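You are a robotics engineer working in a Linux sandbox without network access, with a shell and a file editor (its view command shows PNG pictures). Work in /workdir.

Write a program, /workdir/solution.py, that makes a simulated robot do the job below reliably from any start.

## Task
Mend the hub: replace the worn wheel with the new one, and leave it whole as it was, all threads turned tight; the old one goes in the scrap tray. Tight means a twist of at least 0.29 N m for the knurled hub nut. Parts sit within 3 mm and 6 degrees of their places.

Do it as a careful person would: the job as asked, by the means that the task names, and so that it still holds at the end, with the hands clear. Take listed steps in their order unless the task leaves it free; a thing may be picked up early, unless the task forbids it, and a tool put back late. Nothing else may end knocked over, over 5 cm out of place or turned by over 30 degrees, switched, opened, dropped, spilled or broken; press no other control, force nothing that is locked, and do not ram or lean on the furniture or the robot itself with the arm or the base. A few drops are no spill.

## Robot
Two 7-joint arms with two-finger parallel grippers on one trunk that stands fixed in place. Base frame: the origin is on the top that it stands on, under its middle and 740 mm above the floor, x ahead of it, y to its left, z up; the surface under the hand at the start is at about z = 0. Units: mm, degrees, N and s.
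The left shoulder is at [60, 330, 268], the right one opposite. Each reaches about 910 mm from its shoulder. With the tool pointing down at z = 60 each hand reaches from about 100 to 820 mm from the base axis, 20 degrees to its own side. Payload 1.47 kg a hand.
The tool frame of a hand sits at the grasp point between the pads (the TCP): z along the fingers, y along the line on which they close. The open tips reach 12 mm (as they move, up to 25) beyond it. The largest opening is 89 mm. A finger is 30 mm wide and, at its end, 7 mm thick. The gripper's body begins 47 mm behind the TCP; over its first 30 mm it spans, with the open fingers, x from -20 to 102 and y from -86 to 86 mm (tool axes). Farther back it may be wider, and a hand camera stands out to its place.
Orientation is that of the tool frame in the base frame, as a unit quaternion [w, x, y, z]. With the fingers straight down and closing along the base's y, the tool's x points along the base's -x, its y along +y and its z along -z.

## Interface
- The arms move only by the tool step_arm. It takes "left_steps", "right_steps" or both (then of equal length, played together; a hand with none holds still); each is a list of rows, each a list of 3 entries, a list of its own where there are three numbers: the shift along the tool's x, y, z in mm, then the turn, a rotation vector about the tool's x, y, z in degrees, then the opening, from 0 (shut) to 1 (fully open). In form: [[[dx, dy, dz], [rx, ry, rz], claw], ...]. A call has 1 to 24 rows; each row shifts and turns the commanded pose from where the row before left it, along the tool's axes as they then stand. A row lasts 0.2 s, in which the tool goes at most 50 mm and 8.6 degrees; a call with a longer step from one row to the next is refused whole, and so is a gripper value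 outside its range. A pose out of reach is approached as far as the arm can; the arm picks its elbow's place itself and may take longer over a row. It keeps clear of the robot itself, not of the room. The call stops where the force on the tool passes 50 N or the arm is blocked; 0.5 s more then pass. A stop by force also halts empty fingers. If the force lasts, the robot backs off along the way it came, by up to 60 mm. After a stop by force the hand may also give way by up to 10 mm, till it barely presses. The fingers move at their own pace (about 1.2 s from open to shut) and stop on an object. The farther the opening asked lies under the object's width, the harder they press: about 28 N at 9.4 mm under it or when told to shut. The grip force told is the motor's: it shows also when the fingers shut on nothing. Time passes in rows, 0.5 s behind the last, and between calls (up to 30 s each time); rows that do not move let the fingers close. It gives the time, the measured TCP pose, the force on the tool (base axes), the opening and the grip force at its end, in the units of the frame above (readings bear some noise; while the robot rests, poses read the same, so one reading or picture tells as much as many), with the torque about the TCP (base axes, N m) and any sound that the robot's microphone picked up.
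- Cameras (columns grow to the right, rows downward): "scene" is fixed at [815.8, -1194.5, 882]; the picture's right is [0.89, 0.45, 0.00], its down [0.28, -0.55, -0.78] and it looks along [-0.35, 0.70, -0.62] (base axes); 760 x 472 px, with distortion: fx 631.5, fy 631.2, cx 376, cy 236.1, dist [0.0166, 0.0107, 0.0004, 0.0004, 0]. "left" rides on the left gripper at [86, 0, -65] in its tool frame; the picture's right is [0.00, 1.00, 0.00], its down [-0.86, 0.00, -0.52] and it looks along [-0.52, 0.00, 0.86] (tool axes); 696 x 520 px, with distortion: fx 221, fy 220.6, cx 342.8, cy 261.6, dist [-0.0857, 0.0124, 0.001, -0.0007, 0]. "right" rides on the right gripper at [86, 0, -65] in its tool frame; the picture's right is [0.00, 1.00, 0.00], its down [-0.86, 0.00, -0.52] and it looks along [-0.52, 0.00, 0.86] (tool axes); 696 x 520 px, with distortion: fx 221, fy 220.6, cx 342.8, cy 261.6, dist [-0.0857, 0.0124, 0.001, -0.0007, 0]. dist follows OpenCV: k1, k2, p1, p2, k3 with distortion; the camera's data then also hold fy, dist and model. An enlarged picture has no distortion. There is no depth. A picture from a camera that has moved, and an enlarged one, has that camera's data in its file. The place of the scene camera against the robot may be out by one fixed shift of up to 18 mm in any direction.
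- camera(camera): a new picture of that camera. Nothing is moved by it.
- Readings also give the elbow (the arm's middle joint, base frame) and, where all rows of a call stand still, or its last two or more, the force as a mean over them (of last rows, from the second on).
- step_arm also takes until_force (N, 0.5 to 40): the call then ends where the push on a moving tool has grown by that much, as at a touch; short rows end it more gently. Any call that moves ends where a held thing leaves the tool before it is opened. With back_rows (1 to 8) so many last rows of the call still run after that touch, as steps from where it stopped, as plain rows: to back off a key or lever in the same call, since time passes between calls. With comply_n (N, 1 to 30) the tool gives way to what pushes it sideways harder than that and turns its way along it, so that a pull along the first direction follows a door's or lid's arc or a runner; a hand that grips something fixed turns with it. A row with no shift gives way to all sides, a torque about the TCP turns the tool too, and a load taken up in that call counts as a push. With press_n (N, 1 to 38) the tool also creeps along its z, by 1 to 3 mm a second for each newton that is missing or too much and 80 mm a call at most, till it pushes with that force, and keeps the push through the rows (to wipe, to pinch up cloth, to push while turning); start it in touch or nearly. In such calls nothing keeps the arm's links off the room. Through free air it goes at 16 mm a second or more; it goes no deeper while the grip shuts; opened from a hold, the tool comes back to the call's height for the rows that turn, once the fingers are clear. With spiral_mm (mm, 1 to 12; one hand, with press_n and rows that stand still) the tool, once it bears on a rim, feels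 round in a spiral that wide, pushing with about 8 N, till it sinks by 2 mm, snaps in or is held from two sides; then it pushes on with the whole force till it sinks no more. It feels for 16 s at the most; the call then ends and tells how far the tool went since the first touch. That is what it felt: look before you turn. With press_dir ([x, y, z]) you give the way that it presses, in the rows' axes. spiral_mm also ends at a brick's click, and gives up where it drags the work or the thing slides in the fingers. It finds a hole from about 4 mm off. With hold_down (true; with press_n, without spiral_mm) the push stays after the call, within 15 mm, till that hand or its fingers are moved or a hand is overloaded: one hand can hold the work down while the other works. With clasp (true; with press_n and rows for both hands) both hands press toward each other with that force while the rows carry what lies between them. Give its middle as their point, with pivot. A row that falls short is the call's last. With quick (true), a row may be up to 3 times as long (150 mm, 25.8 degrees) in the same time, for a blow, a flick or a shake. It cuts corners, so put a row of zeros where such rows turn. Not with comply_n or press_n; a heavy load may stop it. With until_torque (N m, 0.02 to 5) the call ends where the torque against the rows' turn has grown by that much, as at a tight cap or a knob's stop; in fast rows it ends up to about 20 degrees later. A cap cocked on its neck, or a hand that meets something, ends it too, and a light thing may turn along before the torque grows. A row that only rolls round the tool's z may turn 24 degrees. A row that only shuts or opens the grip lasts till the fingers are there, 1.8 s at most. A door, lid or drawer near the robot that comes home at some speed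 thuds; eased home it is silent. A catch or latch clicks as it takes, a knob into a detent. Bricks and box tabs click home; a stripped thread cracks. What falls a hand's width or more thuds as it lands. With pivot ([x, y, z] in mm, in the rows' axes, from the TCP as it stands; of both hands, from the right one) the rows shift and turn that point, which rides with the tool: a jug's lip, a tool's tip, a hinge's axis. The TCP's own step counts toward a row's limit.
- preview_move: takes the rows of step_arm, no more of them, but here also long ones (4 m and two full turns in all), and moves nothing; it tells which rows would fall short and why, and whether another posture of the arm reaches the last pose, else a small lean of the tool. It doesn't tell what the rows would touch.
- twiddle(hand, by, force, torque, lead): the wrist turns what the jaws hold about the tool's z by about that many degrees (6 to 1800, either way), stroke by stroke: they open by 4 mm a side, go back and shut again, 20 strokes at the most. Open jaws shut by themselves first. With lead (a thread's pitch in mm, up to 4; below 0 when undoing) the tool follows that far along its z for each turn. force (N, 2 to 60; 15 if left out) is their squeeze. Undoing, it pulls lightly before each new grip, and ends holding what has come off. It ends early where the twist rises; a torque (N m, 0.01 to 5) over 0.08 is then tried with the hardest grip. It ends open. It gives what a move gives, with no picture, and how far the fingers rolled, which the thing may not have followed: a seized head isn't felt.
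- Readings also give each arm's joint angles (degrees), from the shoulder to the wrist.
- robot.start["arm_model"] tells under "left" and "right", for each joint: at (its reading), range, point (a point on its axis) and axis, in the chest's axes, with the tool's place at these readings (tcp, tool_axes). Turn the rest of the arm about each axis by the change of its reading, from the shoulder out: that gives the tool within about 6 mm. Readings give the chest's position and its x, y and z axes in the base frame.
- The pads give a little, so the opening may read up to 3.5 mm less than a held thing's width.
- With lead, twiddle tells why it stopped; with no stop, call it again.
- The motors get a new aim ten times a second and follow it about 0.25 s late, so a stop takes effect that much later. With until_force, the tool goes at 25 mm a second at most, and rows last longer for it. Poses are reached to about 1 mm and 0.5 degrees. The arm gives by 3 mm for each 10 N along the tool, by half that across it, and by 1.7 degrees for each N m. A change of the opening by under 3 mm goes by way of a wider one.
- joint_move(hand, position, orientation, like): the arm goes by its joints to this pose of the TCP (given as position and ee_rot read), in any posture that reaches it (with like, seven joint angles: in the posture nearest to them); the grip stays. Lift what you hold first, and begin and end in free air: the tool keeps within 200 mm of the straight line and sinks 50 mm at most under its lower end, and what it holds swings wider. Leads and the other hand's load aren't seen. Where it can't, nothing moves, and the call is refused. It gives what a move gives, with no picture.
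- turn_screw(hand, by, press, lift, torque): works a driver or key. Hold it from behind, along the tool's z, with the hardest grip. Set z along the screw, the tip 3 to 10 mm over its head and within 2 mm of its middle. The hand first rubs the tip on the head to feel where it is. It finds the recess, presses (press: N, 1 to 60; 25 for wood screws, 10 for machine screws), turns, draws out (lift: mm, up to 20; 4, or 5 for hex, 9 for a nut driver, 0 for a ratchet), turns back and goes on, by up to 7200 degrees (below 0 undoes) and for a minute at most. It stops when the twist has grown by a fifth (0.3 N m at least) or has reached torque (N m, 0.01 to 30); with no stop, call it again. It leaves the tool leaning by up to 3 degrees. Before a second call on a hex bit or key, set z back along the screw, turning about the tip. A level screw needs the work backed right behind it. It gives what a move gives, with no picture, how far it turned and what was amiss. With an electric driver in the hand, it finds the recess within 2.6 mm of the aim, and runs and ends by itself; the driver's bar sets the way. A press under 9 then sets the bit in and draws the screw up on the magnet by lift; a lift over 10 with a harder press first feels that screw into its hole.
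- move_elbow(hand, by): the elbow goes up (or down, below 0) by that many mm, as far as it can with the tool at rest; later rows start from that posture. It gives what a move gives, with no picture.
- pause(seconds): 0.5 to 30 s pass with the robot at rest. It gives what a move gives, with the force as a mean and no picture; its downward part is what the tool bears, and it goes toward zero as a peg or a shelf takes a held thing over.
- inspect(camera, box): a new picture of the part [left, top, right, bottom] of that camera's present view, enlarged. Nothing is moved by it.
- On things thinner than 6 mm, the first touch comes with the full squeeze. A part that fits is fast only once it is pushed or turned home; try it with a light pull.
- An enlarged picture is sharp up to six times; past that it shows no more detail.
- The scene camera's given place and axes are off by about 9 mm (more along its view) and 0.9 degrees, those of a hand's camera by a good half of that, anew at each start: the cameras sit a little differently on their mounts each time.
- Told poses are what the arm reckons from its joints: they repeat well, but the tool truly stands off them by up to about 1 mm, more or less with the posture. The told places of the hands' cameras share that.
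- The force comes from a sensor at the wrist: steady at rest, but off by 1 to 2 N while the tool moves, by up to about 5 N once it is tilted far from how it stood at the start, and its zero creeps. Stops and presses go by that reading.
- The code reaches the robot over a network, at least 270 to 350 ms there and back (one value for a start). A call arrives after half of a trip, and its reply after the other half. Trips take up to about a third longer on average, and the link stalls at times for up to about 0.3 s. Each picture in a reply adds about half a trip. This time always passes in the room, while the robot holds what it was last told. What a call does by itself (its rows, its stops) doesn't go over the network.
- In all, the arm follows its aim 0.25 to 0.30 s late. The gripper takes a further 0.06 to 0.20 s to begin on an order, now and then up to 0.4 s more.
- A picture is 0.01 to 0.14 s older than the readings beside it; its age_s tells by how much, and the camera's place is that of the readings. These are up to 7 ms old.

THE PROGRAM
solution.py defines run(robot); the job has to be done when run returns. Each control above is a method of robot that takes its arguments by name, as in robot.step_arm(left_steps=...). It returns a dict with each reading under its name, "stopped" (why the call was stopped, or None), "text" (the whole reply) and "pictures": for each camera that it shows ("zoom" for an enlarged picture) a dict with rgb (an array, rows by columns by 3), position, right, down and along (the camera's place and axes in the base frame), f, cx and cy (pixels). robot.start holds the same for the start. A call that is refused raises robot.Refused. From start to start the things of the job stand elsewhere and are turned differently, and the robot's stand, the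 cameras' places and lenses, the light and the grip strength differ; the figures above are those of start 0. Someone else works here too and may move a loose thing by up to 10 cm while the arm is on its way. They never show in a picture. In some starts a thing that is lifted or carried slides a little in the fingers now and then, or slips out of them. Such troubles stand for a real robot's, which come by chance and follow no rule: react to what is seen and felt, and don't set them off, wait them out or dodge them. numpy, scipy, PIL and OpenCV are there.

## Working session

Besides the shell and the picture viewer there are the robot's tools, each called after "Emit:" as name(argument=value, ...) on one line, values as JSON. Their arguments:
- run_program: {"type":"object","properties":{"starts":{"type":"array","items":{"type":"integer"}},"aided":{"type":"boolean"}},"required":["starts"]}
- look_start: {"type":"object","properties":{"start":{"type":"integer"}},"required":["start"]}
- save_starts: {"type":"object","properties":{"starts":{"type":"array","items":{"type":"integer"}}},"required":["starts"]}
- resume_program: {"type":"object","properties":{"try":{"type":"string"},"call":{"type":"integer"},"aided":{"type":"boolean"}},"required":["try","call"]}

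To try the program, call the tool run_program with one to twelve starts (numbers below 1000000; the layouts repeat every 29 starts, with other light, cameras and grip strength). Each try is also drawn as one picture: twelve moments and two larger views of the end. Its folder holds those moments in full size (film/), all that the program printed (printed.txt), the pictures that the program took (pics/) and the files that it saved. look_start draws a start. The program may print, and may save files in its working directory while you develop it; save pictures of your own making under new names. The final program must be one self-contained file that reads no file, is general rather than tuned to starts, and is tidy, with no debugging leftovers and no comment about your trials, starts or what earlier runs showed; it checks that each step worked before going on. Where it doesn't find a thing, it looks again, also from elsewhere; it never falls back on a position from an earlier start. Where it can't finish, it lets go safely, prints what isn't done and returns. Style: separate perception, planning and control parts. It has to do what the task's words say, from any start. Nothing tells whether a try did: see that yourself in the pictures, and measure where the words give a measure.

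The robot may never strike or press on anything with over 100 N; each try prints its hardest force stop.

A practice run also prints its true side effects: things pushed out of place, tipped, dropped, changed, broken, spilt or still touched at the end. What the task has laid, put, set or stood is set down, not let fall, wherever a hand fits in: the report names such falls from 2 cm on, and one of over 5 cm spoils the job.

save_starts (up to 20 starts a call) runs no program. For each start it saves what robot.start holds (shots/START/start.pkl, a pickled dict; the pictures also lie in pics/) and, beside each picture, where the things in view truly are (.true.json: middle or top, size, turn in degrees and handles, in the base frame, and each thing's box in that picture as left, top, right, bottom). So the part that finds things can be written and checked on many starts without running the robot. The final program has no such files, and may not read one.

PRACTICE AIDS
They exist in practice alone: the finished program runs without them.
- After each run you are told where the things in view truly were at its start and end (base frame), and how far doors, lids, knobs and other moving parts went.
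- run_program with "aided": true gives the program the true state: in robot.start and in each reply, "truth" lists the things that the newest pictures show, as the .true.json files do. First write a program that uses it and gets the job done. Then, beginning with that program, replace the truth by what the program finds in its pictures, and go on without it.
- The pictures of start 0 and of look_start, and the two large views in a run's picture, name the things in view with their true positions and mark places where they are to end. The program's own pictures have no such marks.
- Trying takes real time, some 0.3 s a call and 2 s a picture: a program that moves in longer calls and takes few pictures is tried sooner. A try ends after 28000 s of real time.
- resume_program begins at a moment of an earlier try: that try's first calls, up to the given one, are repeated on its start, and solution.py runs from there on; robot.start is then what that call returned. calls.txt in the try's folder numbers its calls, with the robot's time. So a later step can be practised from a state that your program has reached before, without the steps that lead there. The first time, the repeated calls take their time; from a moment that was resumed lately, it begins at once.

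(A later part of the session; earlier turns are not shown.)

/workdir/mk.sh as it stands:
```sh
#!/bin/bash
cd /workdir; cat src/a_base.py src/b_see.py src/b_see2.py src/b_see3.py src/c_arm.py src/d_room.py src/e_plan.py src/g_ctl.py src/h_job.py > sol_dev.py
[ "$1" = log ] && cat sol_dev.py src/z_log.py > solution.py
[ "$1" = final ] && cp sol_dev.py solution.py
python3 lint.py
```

```bash
cd /workdir && for s in 59 64; do grep -B4 -A9 "!! put_on\|!! take_off" runs/044_start$s/log.txt | grep -v "^[0-9]* [0-9.]* join\|let_go" | cut -c1-100 | head -12; done; ./mk.sh log; python3 lint.py x; rm -rf src_v3; cp -r src src_v3
```

```text
  -> locate keyed collar [290.7  53.6   0. ]
228 469.5 step l[290.3 54.3 172. ] h-17.0 F[0.3 0.1 -0.1] T-0.01 w88.8 
229 471.8 step l[290.9 55.1 43.7] h-17.0 F[0.2 -0.4 -0.2] T-0.01 w62.1 
  -> fit_rings  [292.7  67.6   8.9] 0.10
  !! put_on keyed collar the keyed collar isn't seen where it should be
231 473.7 step l[290.9 55.1 43.8] h-17.0 F[0.3 -0.2 -0.3] T-0.01 w74.1 
232 475.6 step l[290.1 55.5 171.5] h-17.0 F[0.7 0. -0.1] T-0.01 w74.1 
233 477.1 step l[290.4 55.2 171.6] h-17.0 F[0.5 -0.1 -0.1] T-0.01 w88.8 
== put_on keyed collar
234 478.4 step l[290.7 53.8 172.2] h-10.2 F[-0.1 0. -0.4] T0.0 w88.8 
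  -> fit_rings  [278.3  48.5   9.3] 0.00
273 562.6 step l[292.4 9.6 171.2] h-64.4 F[-0.2 0.3 0.4] T0.0 w88.9 
274 564.7 step l[292.5 9.8 51.8] h-64.4 F[0.1 0.2 0.4] T-0.01 w65.9 
  -> fit_rings  [278.2  12.9   7. ] 0.14
  -> fit_rings  [277.2  12.5   8.3] 0.10
  !! put_on hub nut the hub nut isn't seen where it should be
276 566.7 step l[292.5 9.7 52. ] h-64.4 F[0.2 0.2 0.5] T-0.01 w78.1 
277 568.6 step l[293.1 9.9 171.5] h-64.4 F[0.2 0.1 0.3] T0.0 w78.1 
278 570.0 step l[293.1 9.5 171.7] h-64.4 F[-0.1 0.5 0.2] T-0.01 w88.9 
== put_on hub nut
  -> fit_rings  [296.5  26.5  10.9] 0.12
  -> fit_rings  [302.5  27.3  28.9] 0.07
```

Emit:
run_program(starts=[66,67,68,69,70,71,72,73,74,75,76,77])

```text
start 66: the program ran to its end; ended at 658 s after 333 calls; force stops 0; side effects: none; picture: runs/048_start66/film.png
truly, at the start (base frame, mm): new wheel middle [215.0, 60.0, 63.0], turned -58.0 degrees; outer flange middle [308.0, -131.0, 86.0], turned -45.0 degrees; keyed collar middle [308.0, -131.0, 98.0], turned -45.0 degrees; knurled hub nut middle [308.0, -131.0, 113.0], turned -45.0 degrees; worn wheel middle [308.0, -131.0, 73.0], turned -45.0 degrees; scrap top [423.0, -336.0, 4.0], turned -23.0 degrees; leaflet middle [555.0, 82.0, 133.0], turned -49.0 degrees; scrap tray middle [423.0, -336.0, 13.0], turned -23.0 degrees; wheel rest middle [215.0, 60.0, 33.0], turned -58.0 degrees
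truly, at the end (base frame, mm): new wheel middle [307.0, -131.0, 73.0], turned -57.0 degrees; outer flange middle [307.0, -131.0, 86.0], turned -46.0 degrees; keyed collar middle [307.0, -131.0, 98.0], turned -45.0 degrees; knurled hub nut middle [308.0, -131.0, 112.0], turned -58.0 degrees; worn wheel middle [421.0, -321.0, 11.0], turned -45.0 degrees; scrap top [423.0, -336.0, 4.0], turned -23.0 degrees; wheel rest middle [215.0, 60.0, 33.0], turned -58.0 degrees; leaflet middle [555.0, 82.0, 133.0], turned -49.0 degrees; scrap tray middle [423.0, -336.0, 13.0], turned -23.0 degrees
Trouble: stopped in row 8 (left hand): the held thing left the tool; the commanded pose is now the measured one.
Trouble: stopped in row 9 (left hand): the held thing left the tool; the commanded pose is now the measured one.
Trouble: the keyed collar isn't seen where it should be.
The wheel is changed, and the nut is tight at 0.65 N m.

start 67: the program ran to its end; ended at 626 s after 318 calls; force stops 0; side effects: none; picture: runs/048_start67/film.png
truly, at the start (base frame, mm): new wheel middle [170.0, -55.0, 63.0], turned -30.0 degrees; outer flange middle [343.0, -166.0, 86.0], turned -45.0 degrees; keyed collar middle [343.0, -166.0, 98.0], turned -45.0 degrees; knurled hub nut middle [343.0, -166.0, 113.0], turned -45.0 degrees; worn wheel middle [343.0, -166.0, 73.0], turned -45.0 degrees; scrap top [525.0, -352.0, 4.0], turned -81.0 degrees; leaflet middle [546.0, 56.0, 133.0], turned -54.0 degrees; scrap tray middle [525.0, -352.0, 13.0], turned -81.0 degrees; wheel rest middle [170.0, -55.0, 33.0], turned -30.0 degrees
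truly, at the end (base frame, mm): new wheel middle [343.0, -166.0, 73.0], turned -30.0 degrees; outer flange middle [343.0, -166.0, 86.0], turned -85.0 degrees; keyed collar middle [343.0, -166.0, 98.0], turned -45.0 degrees; knurled hub nut middle [343.0, -166.0, 112.0], turned -20.0 degrees; worn wheel middle [516.0, -344.0, 11.0], turned -45.0 degrees; scrap top [526.0, -353.0, 4.0], turned -81.0 degrees; wheel rest middle [170.0, -55.0, 33.0], turned -30.0 degrees; leaflet middle [546.0, 56.0, 133.0], turned -54.0 degrees
Trouble: stopped in row 8 (left hand): the held thing left the tool; the commanded pose is now the measured one.
Trouble: the hub nut isn't seen where it should be.
The wheel is changed, and the nut is tight at 0.48 N m.

start 68: the program ran to its end; ended at 702 s after 346 calls; force stops 0; side effects: none; picture: runs/048_start68/film.png
truly, at the start (base frame, mm): new wheel middle [190.0, 16.0, 63.0], turned -73.0 degrees; outer flange middle [308.0, -202.0, 86.0], turned -45.0 degrees; keyed collar middle [308.0, -202.0, 98.0], turned -45.0 degrees; knurled hub nut middle [308.0, -202.0, 113.0], turned -45.0 degrees; worn wheel middle [308.0, -202.0, 73.0], turned -45.0 degrees; scrap top [468.0, -369.0, 4.0], turned -31.0 degrees; leaflet middle [585.0, -100.0, 133.0], turned -43.0 degrees; scrap tray middle [468.0, -369.0, 13.0], turned -31.0 degrees; wheel rest middle [190.0, 16.0, 33.0], turned -73.0 degrees
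truly, at the end (base frame, mm): new wheel middle [308.0, -202.0, 73.0], turned -72.0 degrees; outer flange middle [307.0, -202.0, 86.0], turned 122.0 degrees; keyed collar middle [307.0, -202.0, 98.0], turned -46.0 degrees; knurled hub nut middle [308.0, -202.0, 112.0], turned 24.0 degrees; worn wheel middle [466.0, -356.0, 11.0], turned -45.0 degrees; scrap top [468.0, -369.0, 4.0], turned -31.0 degrees; wheel rest middle [190.0, 16.0, 33.0], turned -73.0 degrees; scrap tray middle [468.0, -369.0, 13.0], turned -31.0 degrees
Trouble: the outer flange isn't seen where it should be.
The wheel is changed, and the nut is tight at 0.54 N m.

start 69: the program ran to its end; ended at 580 s after 294 calls; force stops 0; side effects: none; picture: runs/048_start69/film.png
truly, at the start (base frame, mm): new wheel middle [213.0, 8.0, 63.0], turned -44.0 degrees; outer flange middle [308.0, -202.0, 86.0], turned -45.0 degrees; keyed collar middle [308.0, -202.0, 98.0], turned -45.0 degrees; knurled hub nut middle [308.0, -202.0, 113.0], turned -45.0 degrees; worn wheel middle [308.0, -202.0, 73.0], turned -45.0 degrees; scrap top [494.0, -374.0, 4.0], turned -65.0 degrees; leaflet middle [476.0, 52.0, 133.0], turned -36.0 degrees; wheel rest middle [213.0, 8.0, 33.0], turned -44.0 degrees
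truly, at the end (base frame, mm): new wheel middle [308.0, -201.0, 73.0], turned -45.0 degrees; outer flange middle [308.0, -201.0, 86.0], turned -32.0 degrees; keyed collar middle [308.0, -202.0, 98.0], turned -45.0 degrees; knurled hub nut middle [308.0, -202.0, 112.0], turned 49.0 degrees; worn wheel middle [495.0, -374.0, 11.0], turned -45.0 degrees; scrap top [494.0, -374.0, 4.0], turned -65.0 degrees; leaflet middle [476.0, 52.0, 133.0], turned -36.0 degrees; wheel rest middle [213.0, 8.0, 33.0], turned -44.0 degrees
The wheel is changed, and the nut is tight at 0.56 N m.

start 70: the program ran to its end; ended at 630 s after 303 calls; force stops 0; side effects: none; picture: runs/048_start70/film.png
truly, at the start (base frame, mm): new wheel middle [82.0, 137.0, 63.0], turned -69.0 degrees; outer flange middle [237.0, -131.0, 86.0], turned -45.0 degrees; keyed collar middle [237.0, -131.0, 98.0], turned -45.0 degrees; knurled hub nut middle [237.0, -131.0, 113.0], turned -45.0 degrees; worn wheel middle [237.0, -131.0, 73.0], turned -45.0 degrees; scrap top [363.0, -380.0, 4.0], turned -67.0 degrees; leaflet middle [494.0, -8.0, 133.0], turned -52.0 degrees; scrap tray middle [363.0, -380.0, 13.0], turned -67.0 degrees
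truly, at the end (base frame, mm): new wheel middle [237.0, -131.0, 73.0], turned -70.0 degrees; outer flange middle [237.0, -131.0, 86.0], turned -45.0 degrees; keyed collar middle [237.0, -131.0, 98.0], turned -45.0 degrees; knurled hub nut middle [237.0, -131.0, 112.0], turned -15.0 degrees; worn wheel middle [362.0, -377.0, 11.0], turned -46.0 degrees; scrap top [363.0, -380.0, 4.0], turned -67.0 degrees; leaflet middle [494.0, -8.0, 133.0], turned -52.0 degrees; scrap tray middle [363.0, -380.0, 13.0], turned -67.0 degrees; wheel rest middle [81.0, 137.0, 33.0], turned -69.0 degrees
Trouble: the hands find no way with the new wheel.
The wheel is changed, and the nut is tight at 0.54 N m.

start 71: the program ran to its end; ended at 623 s after 310 calls; force stops 0; side effects: none; picture: runs/048_start71/film.png
truly, at the start (base frame, mm): new wheel middle [172.0, 55.0, 63.0], turned -49.0 degrees; outer flange middle [308.0, -202.0, 86.0], turned -45.0 degrees; keyed collar middle [308.0, -202.0, 98.0], turned -45.0 degrees; knurled hub nut middle [308.0, -202.0, 113.0], turned -45.0 degrees; worn wheel middle [308.0, -202.0, 73.0], turned -45.0 degrees; scrap top [493.0, -460.0, 4.0], turned -49.0 degrees; leaflet middle [490.0, 21.0, 133.0], turned -48.0 degrees; scrap tray middle [493.0, -460.0, 13.0], turned -49.0 degrees; wheel rest middle [172.0, 55.0, 33.0], turned -49.0 degrees
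truly, at the end (base frame, mm): new wheel middle [308.0, -202.0, 73.0], turned -48.0 degrees; outer flange middle [307.0, -201.0, 86.0], turned -47.0 degrees; keyed collar middle [308.0, -202.0, 98.0], turned -45.0 degrees; knurled hub nut middle [308.0, -202.0, 112.0], turned 17.0 degrees; worn wheel middle [500.0, -466.0, 11.0], turned -46.0 degrees; scrap top [494.0, -461.0, 4.0], turned -49.0 degrees; leaflet middle [490.0, 21.0, 133.0], turned -48.0 degrees; wheel rest middle [172.0, 55.0, 33.0], turned -49.0 degrees; scrap tray middle [494.0, -461.0, 13.0], turned -49.0 degrees
Trouble: the keyed collar isn't seen where it should be.
The wheel is changed, and the nut is tight at 0.63 N m.

start 72: the program ran to its end; ended at 652 s after 324 calls; force stops 0; side effects: none; picture: runs/048_start72/film.png
truly, at the start (base frame, mm): new wheel middle [109.0, 149.0, 63.0], turned -81.0 degrees; outer flange middle [225.0, -110.0, 86.0], turned -90.0 degrees; keyed collar middle [225.0, -110.0, 98.0], turned -90.0 degrees; knurled hub nut middle [225.0, -110.0, 113.0], turned -90.0 degrees; worn wheel middle [225.0, -110.0, 73.0], turned -90.0 degrees; scrap top [291.0, -398.0, 4.0], turned -94.0 degrees; leaflet middle [541.0, -88.0, 133.0], turned -89.0 degrees; scrap tray middle [291.0, -398.0, 13.0], turned -94.0 degrees; duct tape middle [580.0, -560.0, 24.0], turned -90.0 degrees
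truly, at the end (base frame, mm): new wheel middle [225.0, -110.0, 73.0], turned -82.0 degrees; outer flange middle [225.0, -110.0, 86.0], turned -130.0 degrees; keyed collar middle [225.0, -110.0, 98.0], turned -90.0 degrees; knurled hub nut middle [225.0, -110.0, 112.0], turned -91.0 degrees; worn wheel middle [292.0, -397.0, 11.0], turned -89.0 degrees; scrap top [292.0, -398.0, 4.0], turned -94.0 degrees; scrap tray middle [292.0, -398.0, 13.0], turned -94.0 degrees; wheel rest middle [106.0, 148.0, 33.0], turned -81.0 degrees; leaflet middle [541.0, -88.0, 133.0], turned -89.0 degrees
Trouble: stopped in row 7 (left hand): the held thing left the tool; the commanded pose is now the measured one.
The wheel is changed, and the nut is tight at 0.61 N m.

start 73: the program ran to its end; ended at 630 s after 311 calls; force stops 0; side effects: none; picture: runs/048_start73/film.png
truly, at the start (base frame, mm): new wheel middle [182.0, -49.0, 63.0], turned -67.0 degrees; outer flange middle [308.0, -202.0, 86.0], turned -45.0 degrees; keyed collar middle [308.0, -202.0, 98.0], turned -45.0 degrees; knurled hub nut middle [308.0, -202.0, 113.0], turned -45.0 degrees; worn wheel middle [308.0, -202.0, 73.0], turned -45.0 degrees; scrap top [506.0, -413.0, 4.0], turned -28.0 degrees; leaflet middle [472.0, 18.0, 133.0], turned -36.0 degrees; scrap tray middle [506.0, -413.0, 13.0], turned -28.0 degrees; wheel rest middle [182.0, -49.0, 33.0], turned -67.0 degrees
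truly, at the end (base frame, mm): new wheel middle [307.0, -202.0, 73.0], turned -66.0 degrees; outer flange middle [308.0, -202.0, 86.0], turned -46.0 degrees; keyed collar middle [307.0, -202.0, 98.0], turned -45.0 degrees; knurled hub nut middle [308.0, -202.0, 112.0], turned 24.0 degrees; worn wheel middle [506.0, -396.0, 11.0], turned -45.0 degrees; scrap top [507.0, -414.0, 4.0], turned -28.0 degrees; leaflet middle [472.0, 18.0, 133.0], turned -36.0 degrees; wheel rest middle [182.0, -49.0, 33.0], turned -67.0 degrees
The wheel is changed, and the nut is tight at 0.57 N m.

start 74: the program ran to its end; ended at 630 s after 299 calls; force stops 0; side effects: none; picture: runs/048_start74/film.png
truly, at the start (base frame, mm): new wheel middle [122.0, -108.0, 63.0], turned -74.0 degrees; outer flange middle [343.0, -166.0, 86.0], turned -45.0 degrees; keyed collar middle [343.0, -166.0, 98.0], turned -45.0 degrees; knurled hub nut middle [343.0, -166.0, 113.0], turned -45.0 degrees; worn wheel middle [343.0, -166.0, 73.0], turned -45.0 degrees; scrap top [447.0, -371.0, 4.0], turned -73.0 degrees; leaflet middle [600.0, -45.0, 133.0], turned -54.0 degrees; scrap tray middle [447.0, -371.0, 13.0], turned -73.0 degrees; wheel rest middle [122.0, -108.0, 33.0], turned -74.0 degrees
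truly, at the end (base frame, mm): new wheel middle [343.0, -166.0, 73.0], turned -73.0 degrees; outer flange middle [343.0, -166.0, 86.0], turned -45.0 degrees; keyed collar middle [343.0, -166.0, 98.0], turned -45.0 degrees; knurled hub nut middle [343.0, -166.0, 112.0], turned 23.0 degrees; worn wheel middle [448.0, -370.0, 11.0], turned -44.0 degrees; scrap top [448.0, -372.0, 4.0], turned -73.0 degrees; wheel rest middle [124.0, -108.0, 33.0], turned -73.0 degrees; scrap tray middle [448.0, -372.0, 13.0], turned -73.0 degrees
The wheel is changed, and the nut is tight at 0.57 N m.

start 75: the program ran to its end; ended at 606 s after 293 calls; force stops 0; side effects: none; picture: runs/048_start75/film.png
truly, at the start (base frame, mm): new wheel middle [218.0, 32.0, 63.0], turned -79.0 degrees; outer flange middle [343.0, -166.0, 86.0], turned -45.0 degrees; keyed collar middle [343.0, -166.0, 98.0], turned -45.0 degrees; knurled hub nut middle [343.0, -166.0, 113.0], turned -45.0 degrees; worn wheel middle [343.0, -166.0, 73.0], turned -45.0 degrees; scrap top [535.0, -372.0, 4.0], turned -48.0 degrees; leaflet middle [557.0, 43.0, 133.0], turned -44.0 degrees; wheel rest middle [218.0, 32.0, 33.0], turned -79.0 degrees; scrap tray middle [535.0, -372.0, 13.0], turned -48.0 degrees
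truly, at the end (base frame, mm): new wheel middle [343.0, -166.0, 73.0], turned -79.0 degrees; outer flange middle [343.0, -166.0, 86.0], turned -61.0 degrees; keyed collar middle [343.0, -167.0, 98.0], turned -46.0 degrees; knurled hub nut middle [343.0, -166.0, 112.0], turned 22.0 degrees; worn wheel middle [534.0, -371.0, 11.0], turned -44.0 degrees; scrap top [536.0, -373.0, 4.0], turned -48.0 degrees; wheel rest middle [218.0, 32.0, 33.0], turned -79.0 degrees; leaflet middle [557.0, 43.0, 133.0], turned -44.0 degrees
The wheel is changed, and the nut is tight at 0.60 N m.

start 76: the program ran to its end; ended at 584 s after 289 calls; force stops 0; side effects: none; picture: runs/048_start76/film.png
truly, at the start (base frame, mm): new wheel middle [90.0, 113.0, 63.0], turned -15.0 degrees; outer flange middle [272.0, -96.0, 86.0], turned -45.0 degrees; keyed collar middle [272.0, -96.0, 98.0], turned -45.0 degrees; knurled hub nut middle [272.0, -96.0, 113.0], turned -45.0 degrees; worn wheel middle [272.0, -96.0, 73.0], turned -45.0 degrees; scrap top [488.0, -213.0, 4.0], turned -58.0 degrees; leaflet middle [579.0, 62.0, 133.0], turned -46.0 degrees; scrap tray middle [488.0, -213.0, 13.0], turned -58.0 degrees
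truly, at the end (base frame, mm): new wheel middle [272.0, -96.0, 73.0], turned -46.0 degrees; outer flange middle [272.0, -96.0, 86.0], turned -46.0 degrees; keyed collar middle [272.0, -96.0, 98.0], turned -47.0 degrees; knurled hub nut middle [272.0, -96.0, 112.0], turned -65.0 degrees; worn wheel middle [492.0, -212.0, 11.0], turned -44.0 degrees; scrap top [490.0, -213.0, 4.0], turned -58.0 degrees; wheel rest middle [91.0, 113.0, 33.0], turned -15.0 degrees; leaflet middle [579.0, 62.0, 133.0], turned -46.0 degrees
The wheel is changed, and the nut is tight at 0.48 N m.

start 77: the program ran to its end; ended at 606 s after 297 calls; force stops 0; side effects: none; picture: runs/048_start77/film.png
truly, at the start (base frame, mm): new wheel middle [178.0, 62.0, 63.0], turned -47.0 degrees; outer flange middle [308.0, -202.0, 86.0], turned -45.0 degrees; keyed collar middle [308.0, -202.0, 98.0], turned -45.0 degrees; knurled hub nut middle [308.0, -202.0, 113.0], turned -45.0 degrees; worn wheel middle [308.0, -202.0, 73.0], turned -45.0 degrees; scrap top [403.0, -461.0, 4.0], turned -16.0 degrees; leaflet middle [537.0, -73.0, 133.0], turned -50.0 degrees; scrap tray middle [403.0, -461.0, 13.0], turned -16.0 degrees; wheel rest middle [178.0, 62.0, 33.0], turned -47.0 degrees
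truly, at the end (base frame, mm): new wheel middle [307.0, -202.0, 73.0], turned -47.0 degrees; outer flange middle [307.0, -202.0, 86.0], turned -46.0 degrees; keyed collar middle [307.0, -201.0, 98.0], turned -45.0 degrees; knurled hub nut middle [308.0, -202.0, 112.0], turned 18.0 degrees; worn wheel middle [397.0, -446.0, 11.0], turned -44.0 degrees; scrap top [403.0, -461.0, 4.0], turned -16.0 degrees; wheel rest middle [178.0, 62.0, 33.0], turned -47.0 degrees; scrap tray middle [403.0, -461.0, 13.0], turned -16.0 degrees; leaflet middle [537.0, -73.0, 133.0], turned -50.0 degrees
The wheel is changed, and the nut is tight at 0.63 N m.
```

```bash
cd /workdir && ls && wc -l src/*.py && grep -n -i -E "clasp|prev|no way" runs/048_start70/log.txt | cut -c1-260 | head -60
```

```text
br.sh
crop.py
dev0.py
e1.py
e10.py
e11.py
e2.py
e3.py
e4.py
e5.py
e6.py
e7.py
e8.py
e9.py
ed.py
kin.py
last.sh
lay.py
lg.sh
lint.py
m2.py
mk.sh
mont.py
my
off.py
ortho.py
ov2.py
ov3.py
overlay.py
pics
runs
shots
sol_dev.py
solution.py
src
src_v1
src_v2
src_v3
st.py
start0
t_cal.py
t_col.py
t_diag.py
t_fd.py
t_fd2.py
t_lean.py
t_plan.py
t_plan0.py
t_plan2.py
t_r.py
t_see.py
t_sur.py
tab.py
tt.py
tw.py
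x1.py
x2.py
x3.py
x4.py
x5.py
x6.py
  177 src/a_base.py
  203 src/b_see.py
  195 src/b_see2.py
   32 src/b_see3.py
  119 src/c_arm.py
   84 src/d_room.py
  242 src/e_plan.py
  293 src/g_ctl.py
  604 src/h_job.py
   54 src/z_log.py
 2003 total
126:  -> clasps worn wheel 14.7 [ 237.3 -130.    66.   104.4   15.     0. ] [ 363.  -377.2    4.   104.4   15.     0. ]
130:114 prev  every row is in reach
131:115 prev  every row is in reach
181:  -> clasps new wheel 5.1 [ 80.8 138.8  56.  -19.6  15.    0. ] [ 237.3 -130.    66.   -19.6   15.     0. ]
182:  !! fit_wheel  the hands find no way with the new wheel
188:  -> clasps new wheel 5.2 [ 80.8 138.9  56.  -19.6  15.    0. ] [ 237.3 -130.    66.   -19.6   15.     0. ]
194:170 prev  every row is in reach
195:171 prev  every row is in reach
```

```bash
cd /workdir && cat src/e_plan.py
```

```text
@dataclass(frozen=True)
class Clasp:
    """A way for a wheel between both hands: its stations from where it lies to
    where it is set down, and each arm's joints at them."""
    merit: float
    stations: np.ndarray
    joints: dict


class Planner:
    """Chooses poses and ways that keep the arms clear of the room and of each other."""

    MARGIN = 5.0        # the least clearance that is accepted
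    AMPLE = 25.0        # more than this is no better

    def __init__(self, room, hands):
        self.room, self.hands, self.arms = room, hands, hands.arms

    def both_reach(self, places):
        """Which of the places lie in the open and within reach of both hands."""
        reaches = [level_distance(places, arm.shoulder) for arm in self.arms.values()]
        return (self.room.gaps(places) > 40) & (np.maximum(*reaches) < 800)

    def own_clearance(self, side, joints, without=(), shut=False):
        """For each posture, the room left to things and, counted alike, to the arm's limits."""
        arm = self.arms[side]
        centres, radii = arm.spheres(joints, shut)
        gaps = self.room.gaps(centres, without)
        for column in (self.arms[name].shoulder for name in SIDES):
            gaps[:, 6:] = np.minimum(gaps[:, 6:], gap_to_post(centres[:, 6:], column, 55, 310))
        gaps[:, :-6] = np.minimum(gaps[:, :-6], centres[:, :-6, 2] + 5)     # all but the fingers
        return np.minimum((gaps - radii).min(1), arm.play(joints))

    def mutual_clearance(self, joints, links_margin=0):
        (left, radii), (right, _) = (self.arms[side].spheres(joints[side]) for side in SIDES)
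        radii[:-len(Arm.PALM + 2 * Arm.OPEN_FINGER)] += links_margin
        squares = (np.sum(left ** 2, -1)[:, :, None] + np.sum(right ** 2, -1)[:, None]
                   - 2 * left @ right.swapaxes(1, 2))
        return (np.sqrt(squares) - radii[:, None] - radii).min((1, 2))

    def clearance(self, side, joints, misses=0.0, without=()):
        """As own_clearance, with the other arm where it is now."""
        both = {name: joints if name == side else self.hands.joints(name)[None] for name in SIDES}
        room = np.minimum(self.own_clearance(side, joints, without), self.mutual_clearance(both))
        return np.minimum(room, self.AMPLE) - 100 * (np.asarray(misses) > 1)

    def path_clearance(self, side, poses, without=()):
        """The least clearance on straight lines through the poses, from where the hand is."""
        path = divided([self.hands.pose(side), *poses], 20, 10)
        return self.clearance(side, *self.arms[side].follow(self.hands.joints(side), path),
                              without).min()

    def route(self, side, goal):
        """Postures to swing through to the goal's: itself, or one other before it."""
        start = self.hands.joints(side)
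        shares = np.linspace(0, 1, 16)[:, None, None]

        def least(a, b):
            joints = (a + shares * (b - a)).reshape(-1, 7)
            return self.clearance(side, joints).reshape(len(shares), -1).min(0)

        wanted = self.clearance(side, np.array([start, goal])).min() - 3
        if least(start[None], goal[None])[0] >= wanted:
            return [goal]
        places = np.mgrid[150:451:75, -480:321:80, 220:421:100].reshape(3, -1).T
        detours, misses = self.arms[side].upright(
            np.array([pose(place, bearing(place - self.arms[side].shoulder)) for place in places]))
        detours = np.vstack([np.c_[detours[misses < 1, :6], np.full(sum(misses < 1), roll)]
                             for roll in (start[6], (start[6] + goal[6]) / 2, goal[6])])
        clear = np.minimum(least(start[None], detours), least(detours, goal[None]))
        length = np.linalg.norm(detours - start, axis=1) + np.linalg.norm(detours - goal, axis=1)
        best = np.argmax(np.minimum(clear, wanted) - length / 100)
        if clear[best] < min(wanted, self.MARGIN):
            raise Trouble(f"no clear way for the {side} arm")
        return [detours[best], goal]

    def best_pose(self, side, target, heading, aside=0.0, without=(), nod=0.0, step=15.0):
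        """A clear pose few steps off the wanted heading, the target that far toward its camera."""
        turns = wrapped(np.arange(0, 360, step))
        poses = np.array([pose(target - aside * direction(angle), angle, nod=nod)
                          for angle in heading + turns])
        clear = self.clearance(side, *self.arms[side].upright(poses), without)
        best = np.argmax(np.minimum(clear, 15) - abs(turns) / 20)
        if clear[best] < 0:
            raise Trouble(f"no room for the {side} hand there")
        return self.arms[side].unwound(poses[best])

    def room_at(self, side, part, place):
        """The most clearance that an upright hand can have over the part there, and at it."""
        heights = [OVER_ALL] if part in WHEELS else [OVER_ALL, place[2] + grip_height(part)]
        poses = np.array([pose(at_height(place, z), heading)
                          for z in heights for heading in range(0, 360, 30)])
        joints, misses = self.arms[side].upright(poses)
        clear = self.own_clearance(side, joints, [part, *self.room.stack_at(place)])
        return (clear - 100 * (misses > 1)).reshape(len(heights), -1).min(0).max()

    def hand_for(self, part, place):
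        """The hand to see to the part there: the worker, unless only the helper has room."""
        return max((WORKER, HELPER), key=lambda side: min(self.room_at(side, part, place), 2))

    def is_cramped(self, part, place):
        """Whether a small part lies on the bench where no upright hand gets at it."""
        return place[2] < 5 and (level_distance(place, self.arms[HELPER].shoulder) < 160
                                 or all(self.room_at(side, part, place) < 2 for side in SIDES))

    def stroke(self, side):
        """The lowest and highest headings to which the hand can roll where it is."""
        here, ends = self.hands.pose(side), []
        for way in (-1, 1):
            path = here + np.outer(way * np.arange(0, 340, 5), pose(np.zeros(3), 1))
            joints, misses = self.arms[side].follow(self.hands.joints(side), path)
            clear = self.clearance(side, joints, misses, SMALL_PARTS) > 12
            clear[:4] = clear[4]
            ends.append(path[max(np.argmin(np.r_[clear, False]) - 1, 0), 3])
        return ends

    def carrying_way(self, side, part, target):
        """Poses that bring the held part level over the target and down to it, round
        what is in the way; and the clearance along them."""
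        here = self.hands.pose(side)
        over = raised_to(target, here[2])
        best = -np.inf, None
        for bow in (0, 70, -70, 140, -140):
            middle = shifted((here + over) / 2, bow * direction(bearing(over - here) + 90))
            way = [middle, over, target]
            clear = self.path_clearance(side, way, (part,))
            if clear > best[0] + 3:
                best = clear, way
            if clear > 15:
                break
        return best

    def parking_costs(self, side, part, poses):
        """What speaks against leaving the held part at each pose: a long way, one that passes
        over other things, the edge of the worker's reach, the robot's body, and the wheel's way."""
        here, room = self.hands.pose(side), self.room
        passed = np.linspace(here, poses, 12)[..., :3] * [1, 1, 0]
        over_things = (room.gaps(passed, (part,)) < part.radius) & (
            level_distance(passed, room.hub) > HUB_SHAPE[0][0] + part.radius + 1)
        reach = level_distance(poses, self.arms[WORKER].shoulder)
        return (level_distance(poses, here) / 30 + abs(poses[:, 3] - here[3]) / 30
                + 8 * over_things.any(0) + np.maximum(abs(reach - 450) - 140, 0) / 6
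                + np.maximum(230 - np.hypot(*poses.T[:2]), 0) / 12
                + np.maximum(270 - level_distance(poses, self.arms[HELPER].shoulder), 0) / 8
                + 12 * (level_distance(poses, room.tray.place) < 250))

    def parking_way(self, side, part, z, nod=0.0, regrip=(0.0, 0.0)):
        """A way to a free place, not far off, where the held part can be left and
        be gripped again. regrip is the hand's further turn for that, and its nod."""
        here, arm = self.hands.pose(side), self.arms[side]
        places = self.room.free_places(part.radius + 22, 21)
        places = places[(level_distance(places, self.room.hub) < 480) & (places[:, 0] > 90)
                        & (level_distance(places, self.arms[WORKER].shoulder) < 690)]
        poses = [pose(at_height(place, z), here[3] + angle, nod=nod)
                 for place in places for angle in range(0, 360, 45)]
        if poses:
            poses = arm.unwound(poses)
            grips = (arm.unwound(poses + pose(np.zeros(3), angle, nod=nodding - nod))
                     for angle, nodding in {(0.0, nod), regrip})
            postures = (arm.postures(self.hands.joints(side), here, grip) for grip in grips)
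            clear = np.min([self.clearance(side, *posture, (part,)) for posture in postures], 0)
            for best in np.argsort(self.parking_costs(side, part, poses) - clear)[:25]:
                along, way = self.carrying_way(side, part, poses[best])
                if along > max(self.MARGIN, min(clear[best] - 3, 12)):
                    return way
        raise Trouble(f"no free place for the {part.name}")

    def clasp_clearances(self, stations, swivel, without):
        """The clearances and joints along many ways at once, each a column of stations.
        The elbows' swivel is that at the end of the way, from where the joints are traced back."""
        pairs = np.array([[clasp_poses(station, 3.0) for station in row] for row in stations])
        joints, clear = {}, []
        for side, poses in zip(SIDES, np.moveaxis(pairs, 2, 0)):
            arm = self.arms[side]
            passed = [arm.upright(poses[-1], swivel)]
            for later, earlier in zip(poses[::-1], poses[-2::-1]):
                passed.insert(0, arm.postures(passed[0][0], later, earlier, steps=3))
            joints[side], misses = map(np.concatenate, zip(*passed))
            shut = poses[0, 0, 4] > 0
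            clear.append(self.own_clearance(side, joints[side], without, shut) - 100 * (misses > 1))
        clear = np.minimum.reduce([*clear, self.mutual_clearance(joints, links_margin=3) - 14])
        shape = stations.shape[:2]
        return clear.reshape(shape), {side: joints[side].reshape(*shape, 7) for side in SIDES}

    def place_in_tray(self, angle, lean):
        """Where a wheel clasped at this bearing leaves the fingers most room, and how much."""
        cradle = [(93, 56), (93, -56)]
        tips = [(91 + 27 * np.tan(np.radians(lean)), y) for y in (15, -15)] if lean else cradle
        tray = self.room.tray
        corners = np.vstack([tips, -np.array(cradle)]) @ turn(UP * (angle - tray.angle))[:2, :2].T
        high = np.maximum(corners.max(0), WORN_WHEEL.radius)
        low = np.minimum(corners.min(0), -WORN_WHEEL.radius)
        place = tray.place + turn(UP * tray.angle) @ vec(*-(low + high) / 2, TRAY_FLOOR)
        return place, np.min(np.array(TRAY_SIZE) - 6 - (high - low)) / 2

    def clasp_ends(self, wheel, lean):
        """The stations, all round, at which the wheel can be set down where it belongs,
        and the room that the fingers have there."""
        bearings = self.room.tray.angle + np.arange(0, 360, 4.0)
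        ends = [self.place_in_tray(angle, lean) if wheel is WORN_WHEEL
                else (self.room.seat_of(wheel), np.inf) for angle in bearings]
        places, slack = zip(*ends)
        return np.array([pose(*end, lean) for end in zip(places, bearings)]), np.array(slack)

    def clasps_with(self, wheel, bow, swivel, lean, cost):
        """The clear ways with this bow of the path, swivel of the elbows and last lean."""
        without = (wheel, "tray")
        shares = np.r_[0, np.linspace(0, 1, 8), 1][:, None]
        ends, slack = self.clasp_ends(wheel, lean)
        starts = np.array([pose(self.room.parts[wheel], end[3], min(lean, 15)) for end in ends])
        sideways = pose(direction(bearing(ends[0] - starts[0]) + 90), 0)
        stations = np.array([starts + share * (ends - starts + 4 * bow * (1 - share) * sideways)
                             for share in shares])
        stations[1:-1, :, 2] = WHEEL_CARRIED_AT
        if self.room.gap_round(wheel, stations[1:-1, 0, :3], without) < self.MARGIN:
            return
        table, joints = self.clasp_clearances(stations, swivel, without)
        table[-1] = np.minimum(table[-1], 2.5 * slack)
        rows, count = np.arange(len(shares)), len(ends)
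        for swing in range(-30, 31, 2):
            cells = np.round(np.arange(count) + swing * shares).astype(int) % count
            clear = np.take_along_axis(table, cells, 1).min(0)
            merit = np.minimum(clear, 15) - abs(swing) / 6 - cost
            merit += ndimage.uniform_filter1d(np.clip(clear, 0, 25), 9, mode="wrap") / 16
            best = np.argmax(merit)
            if clear[best] > 0:
                chosen = rows, cells[:, best]
                yield Clasp(merit[best], stations[chosen],
                            {side: joints[side][chosen] for side in SIDES})

    def clasps(self, wheel):
        """Different ways for both hands to carry the wheel to where it belongs, the best first."""
        found, distinct = [], []
        for bow, swivel, lean in product((0, 40, -40), (0, -25, 25, -55), (0, 15, 22, 29, 35, 41)):
            cost = abs(bow) / 20 + abs(swivel) / 18 + lean / (12 if wheel is WORN_WHEEL else 2)
            if all(clasp.merit < 13 - cost for clasp in found):
                found += self.clasps_with(wheel, bow, swivel, lean, cost)
        for clasp in sorted(found, key=lambda clasp: -clasp.merit):
            if all(abs(wrapped(clasp.stations - other.stations)).max() > 14 for other in distinct):
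                distinct.append(clasp)
        return distinct
```

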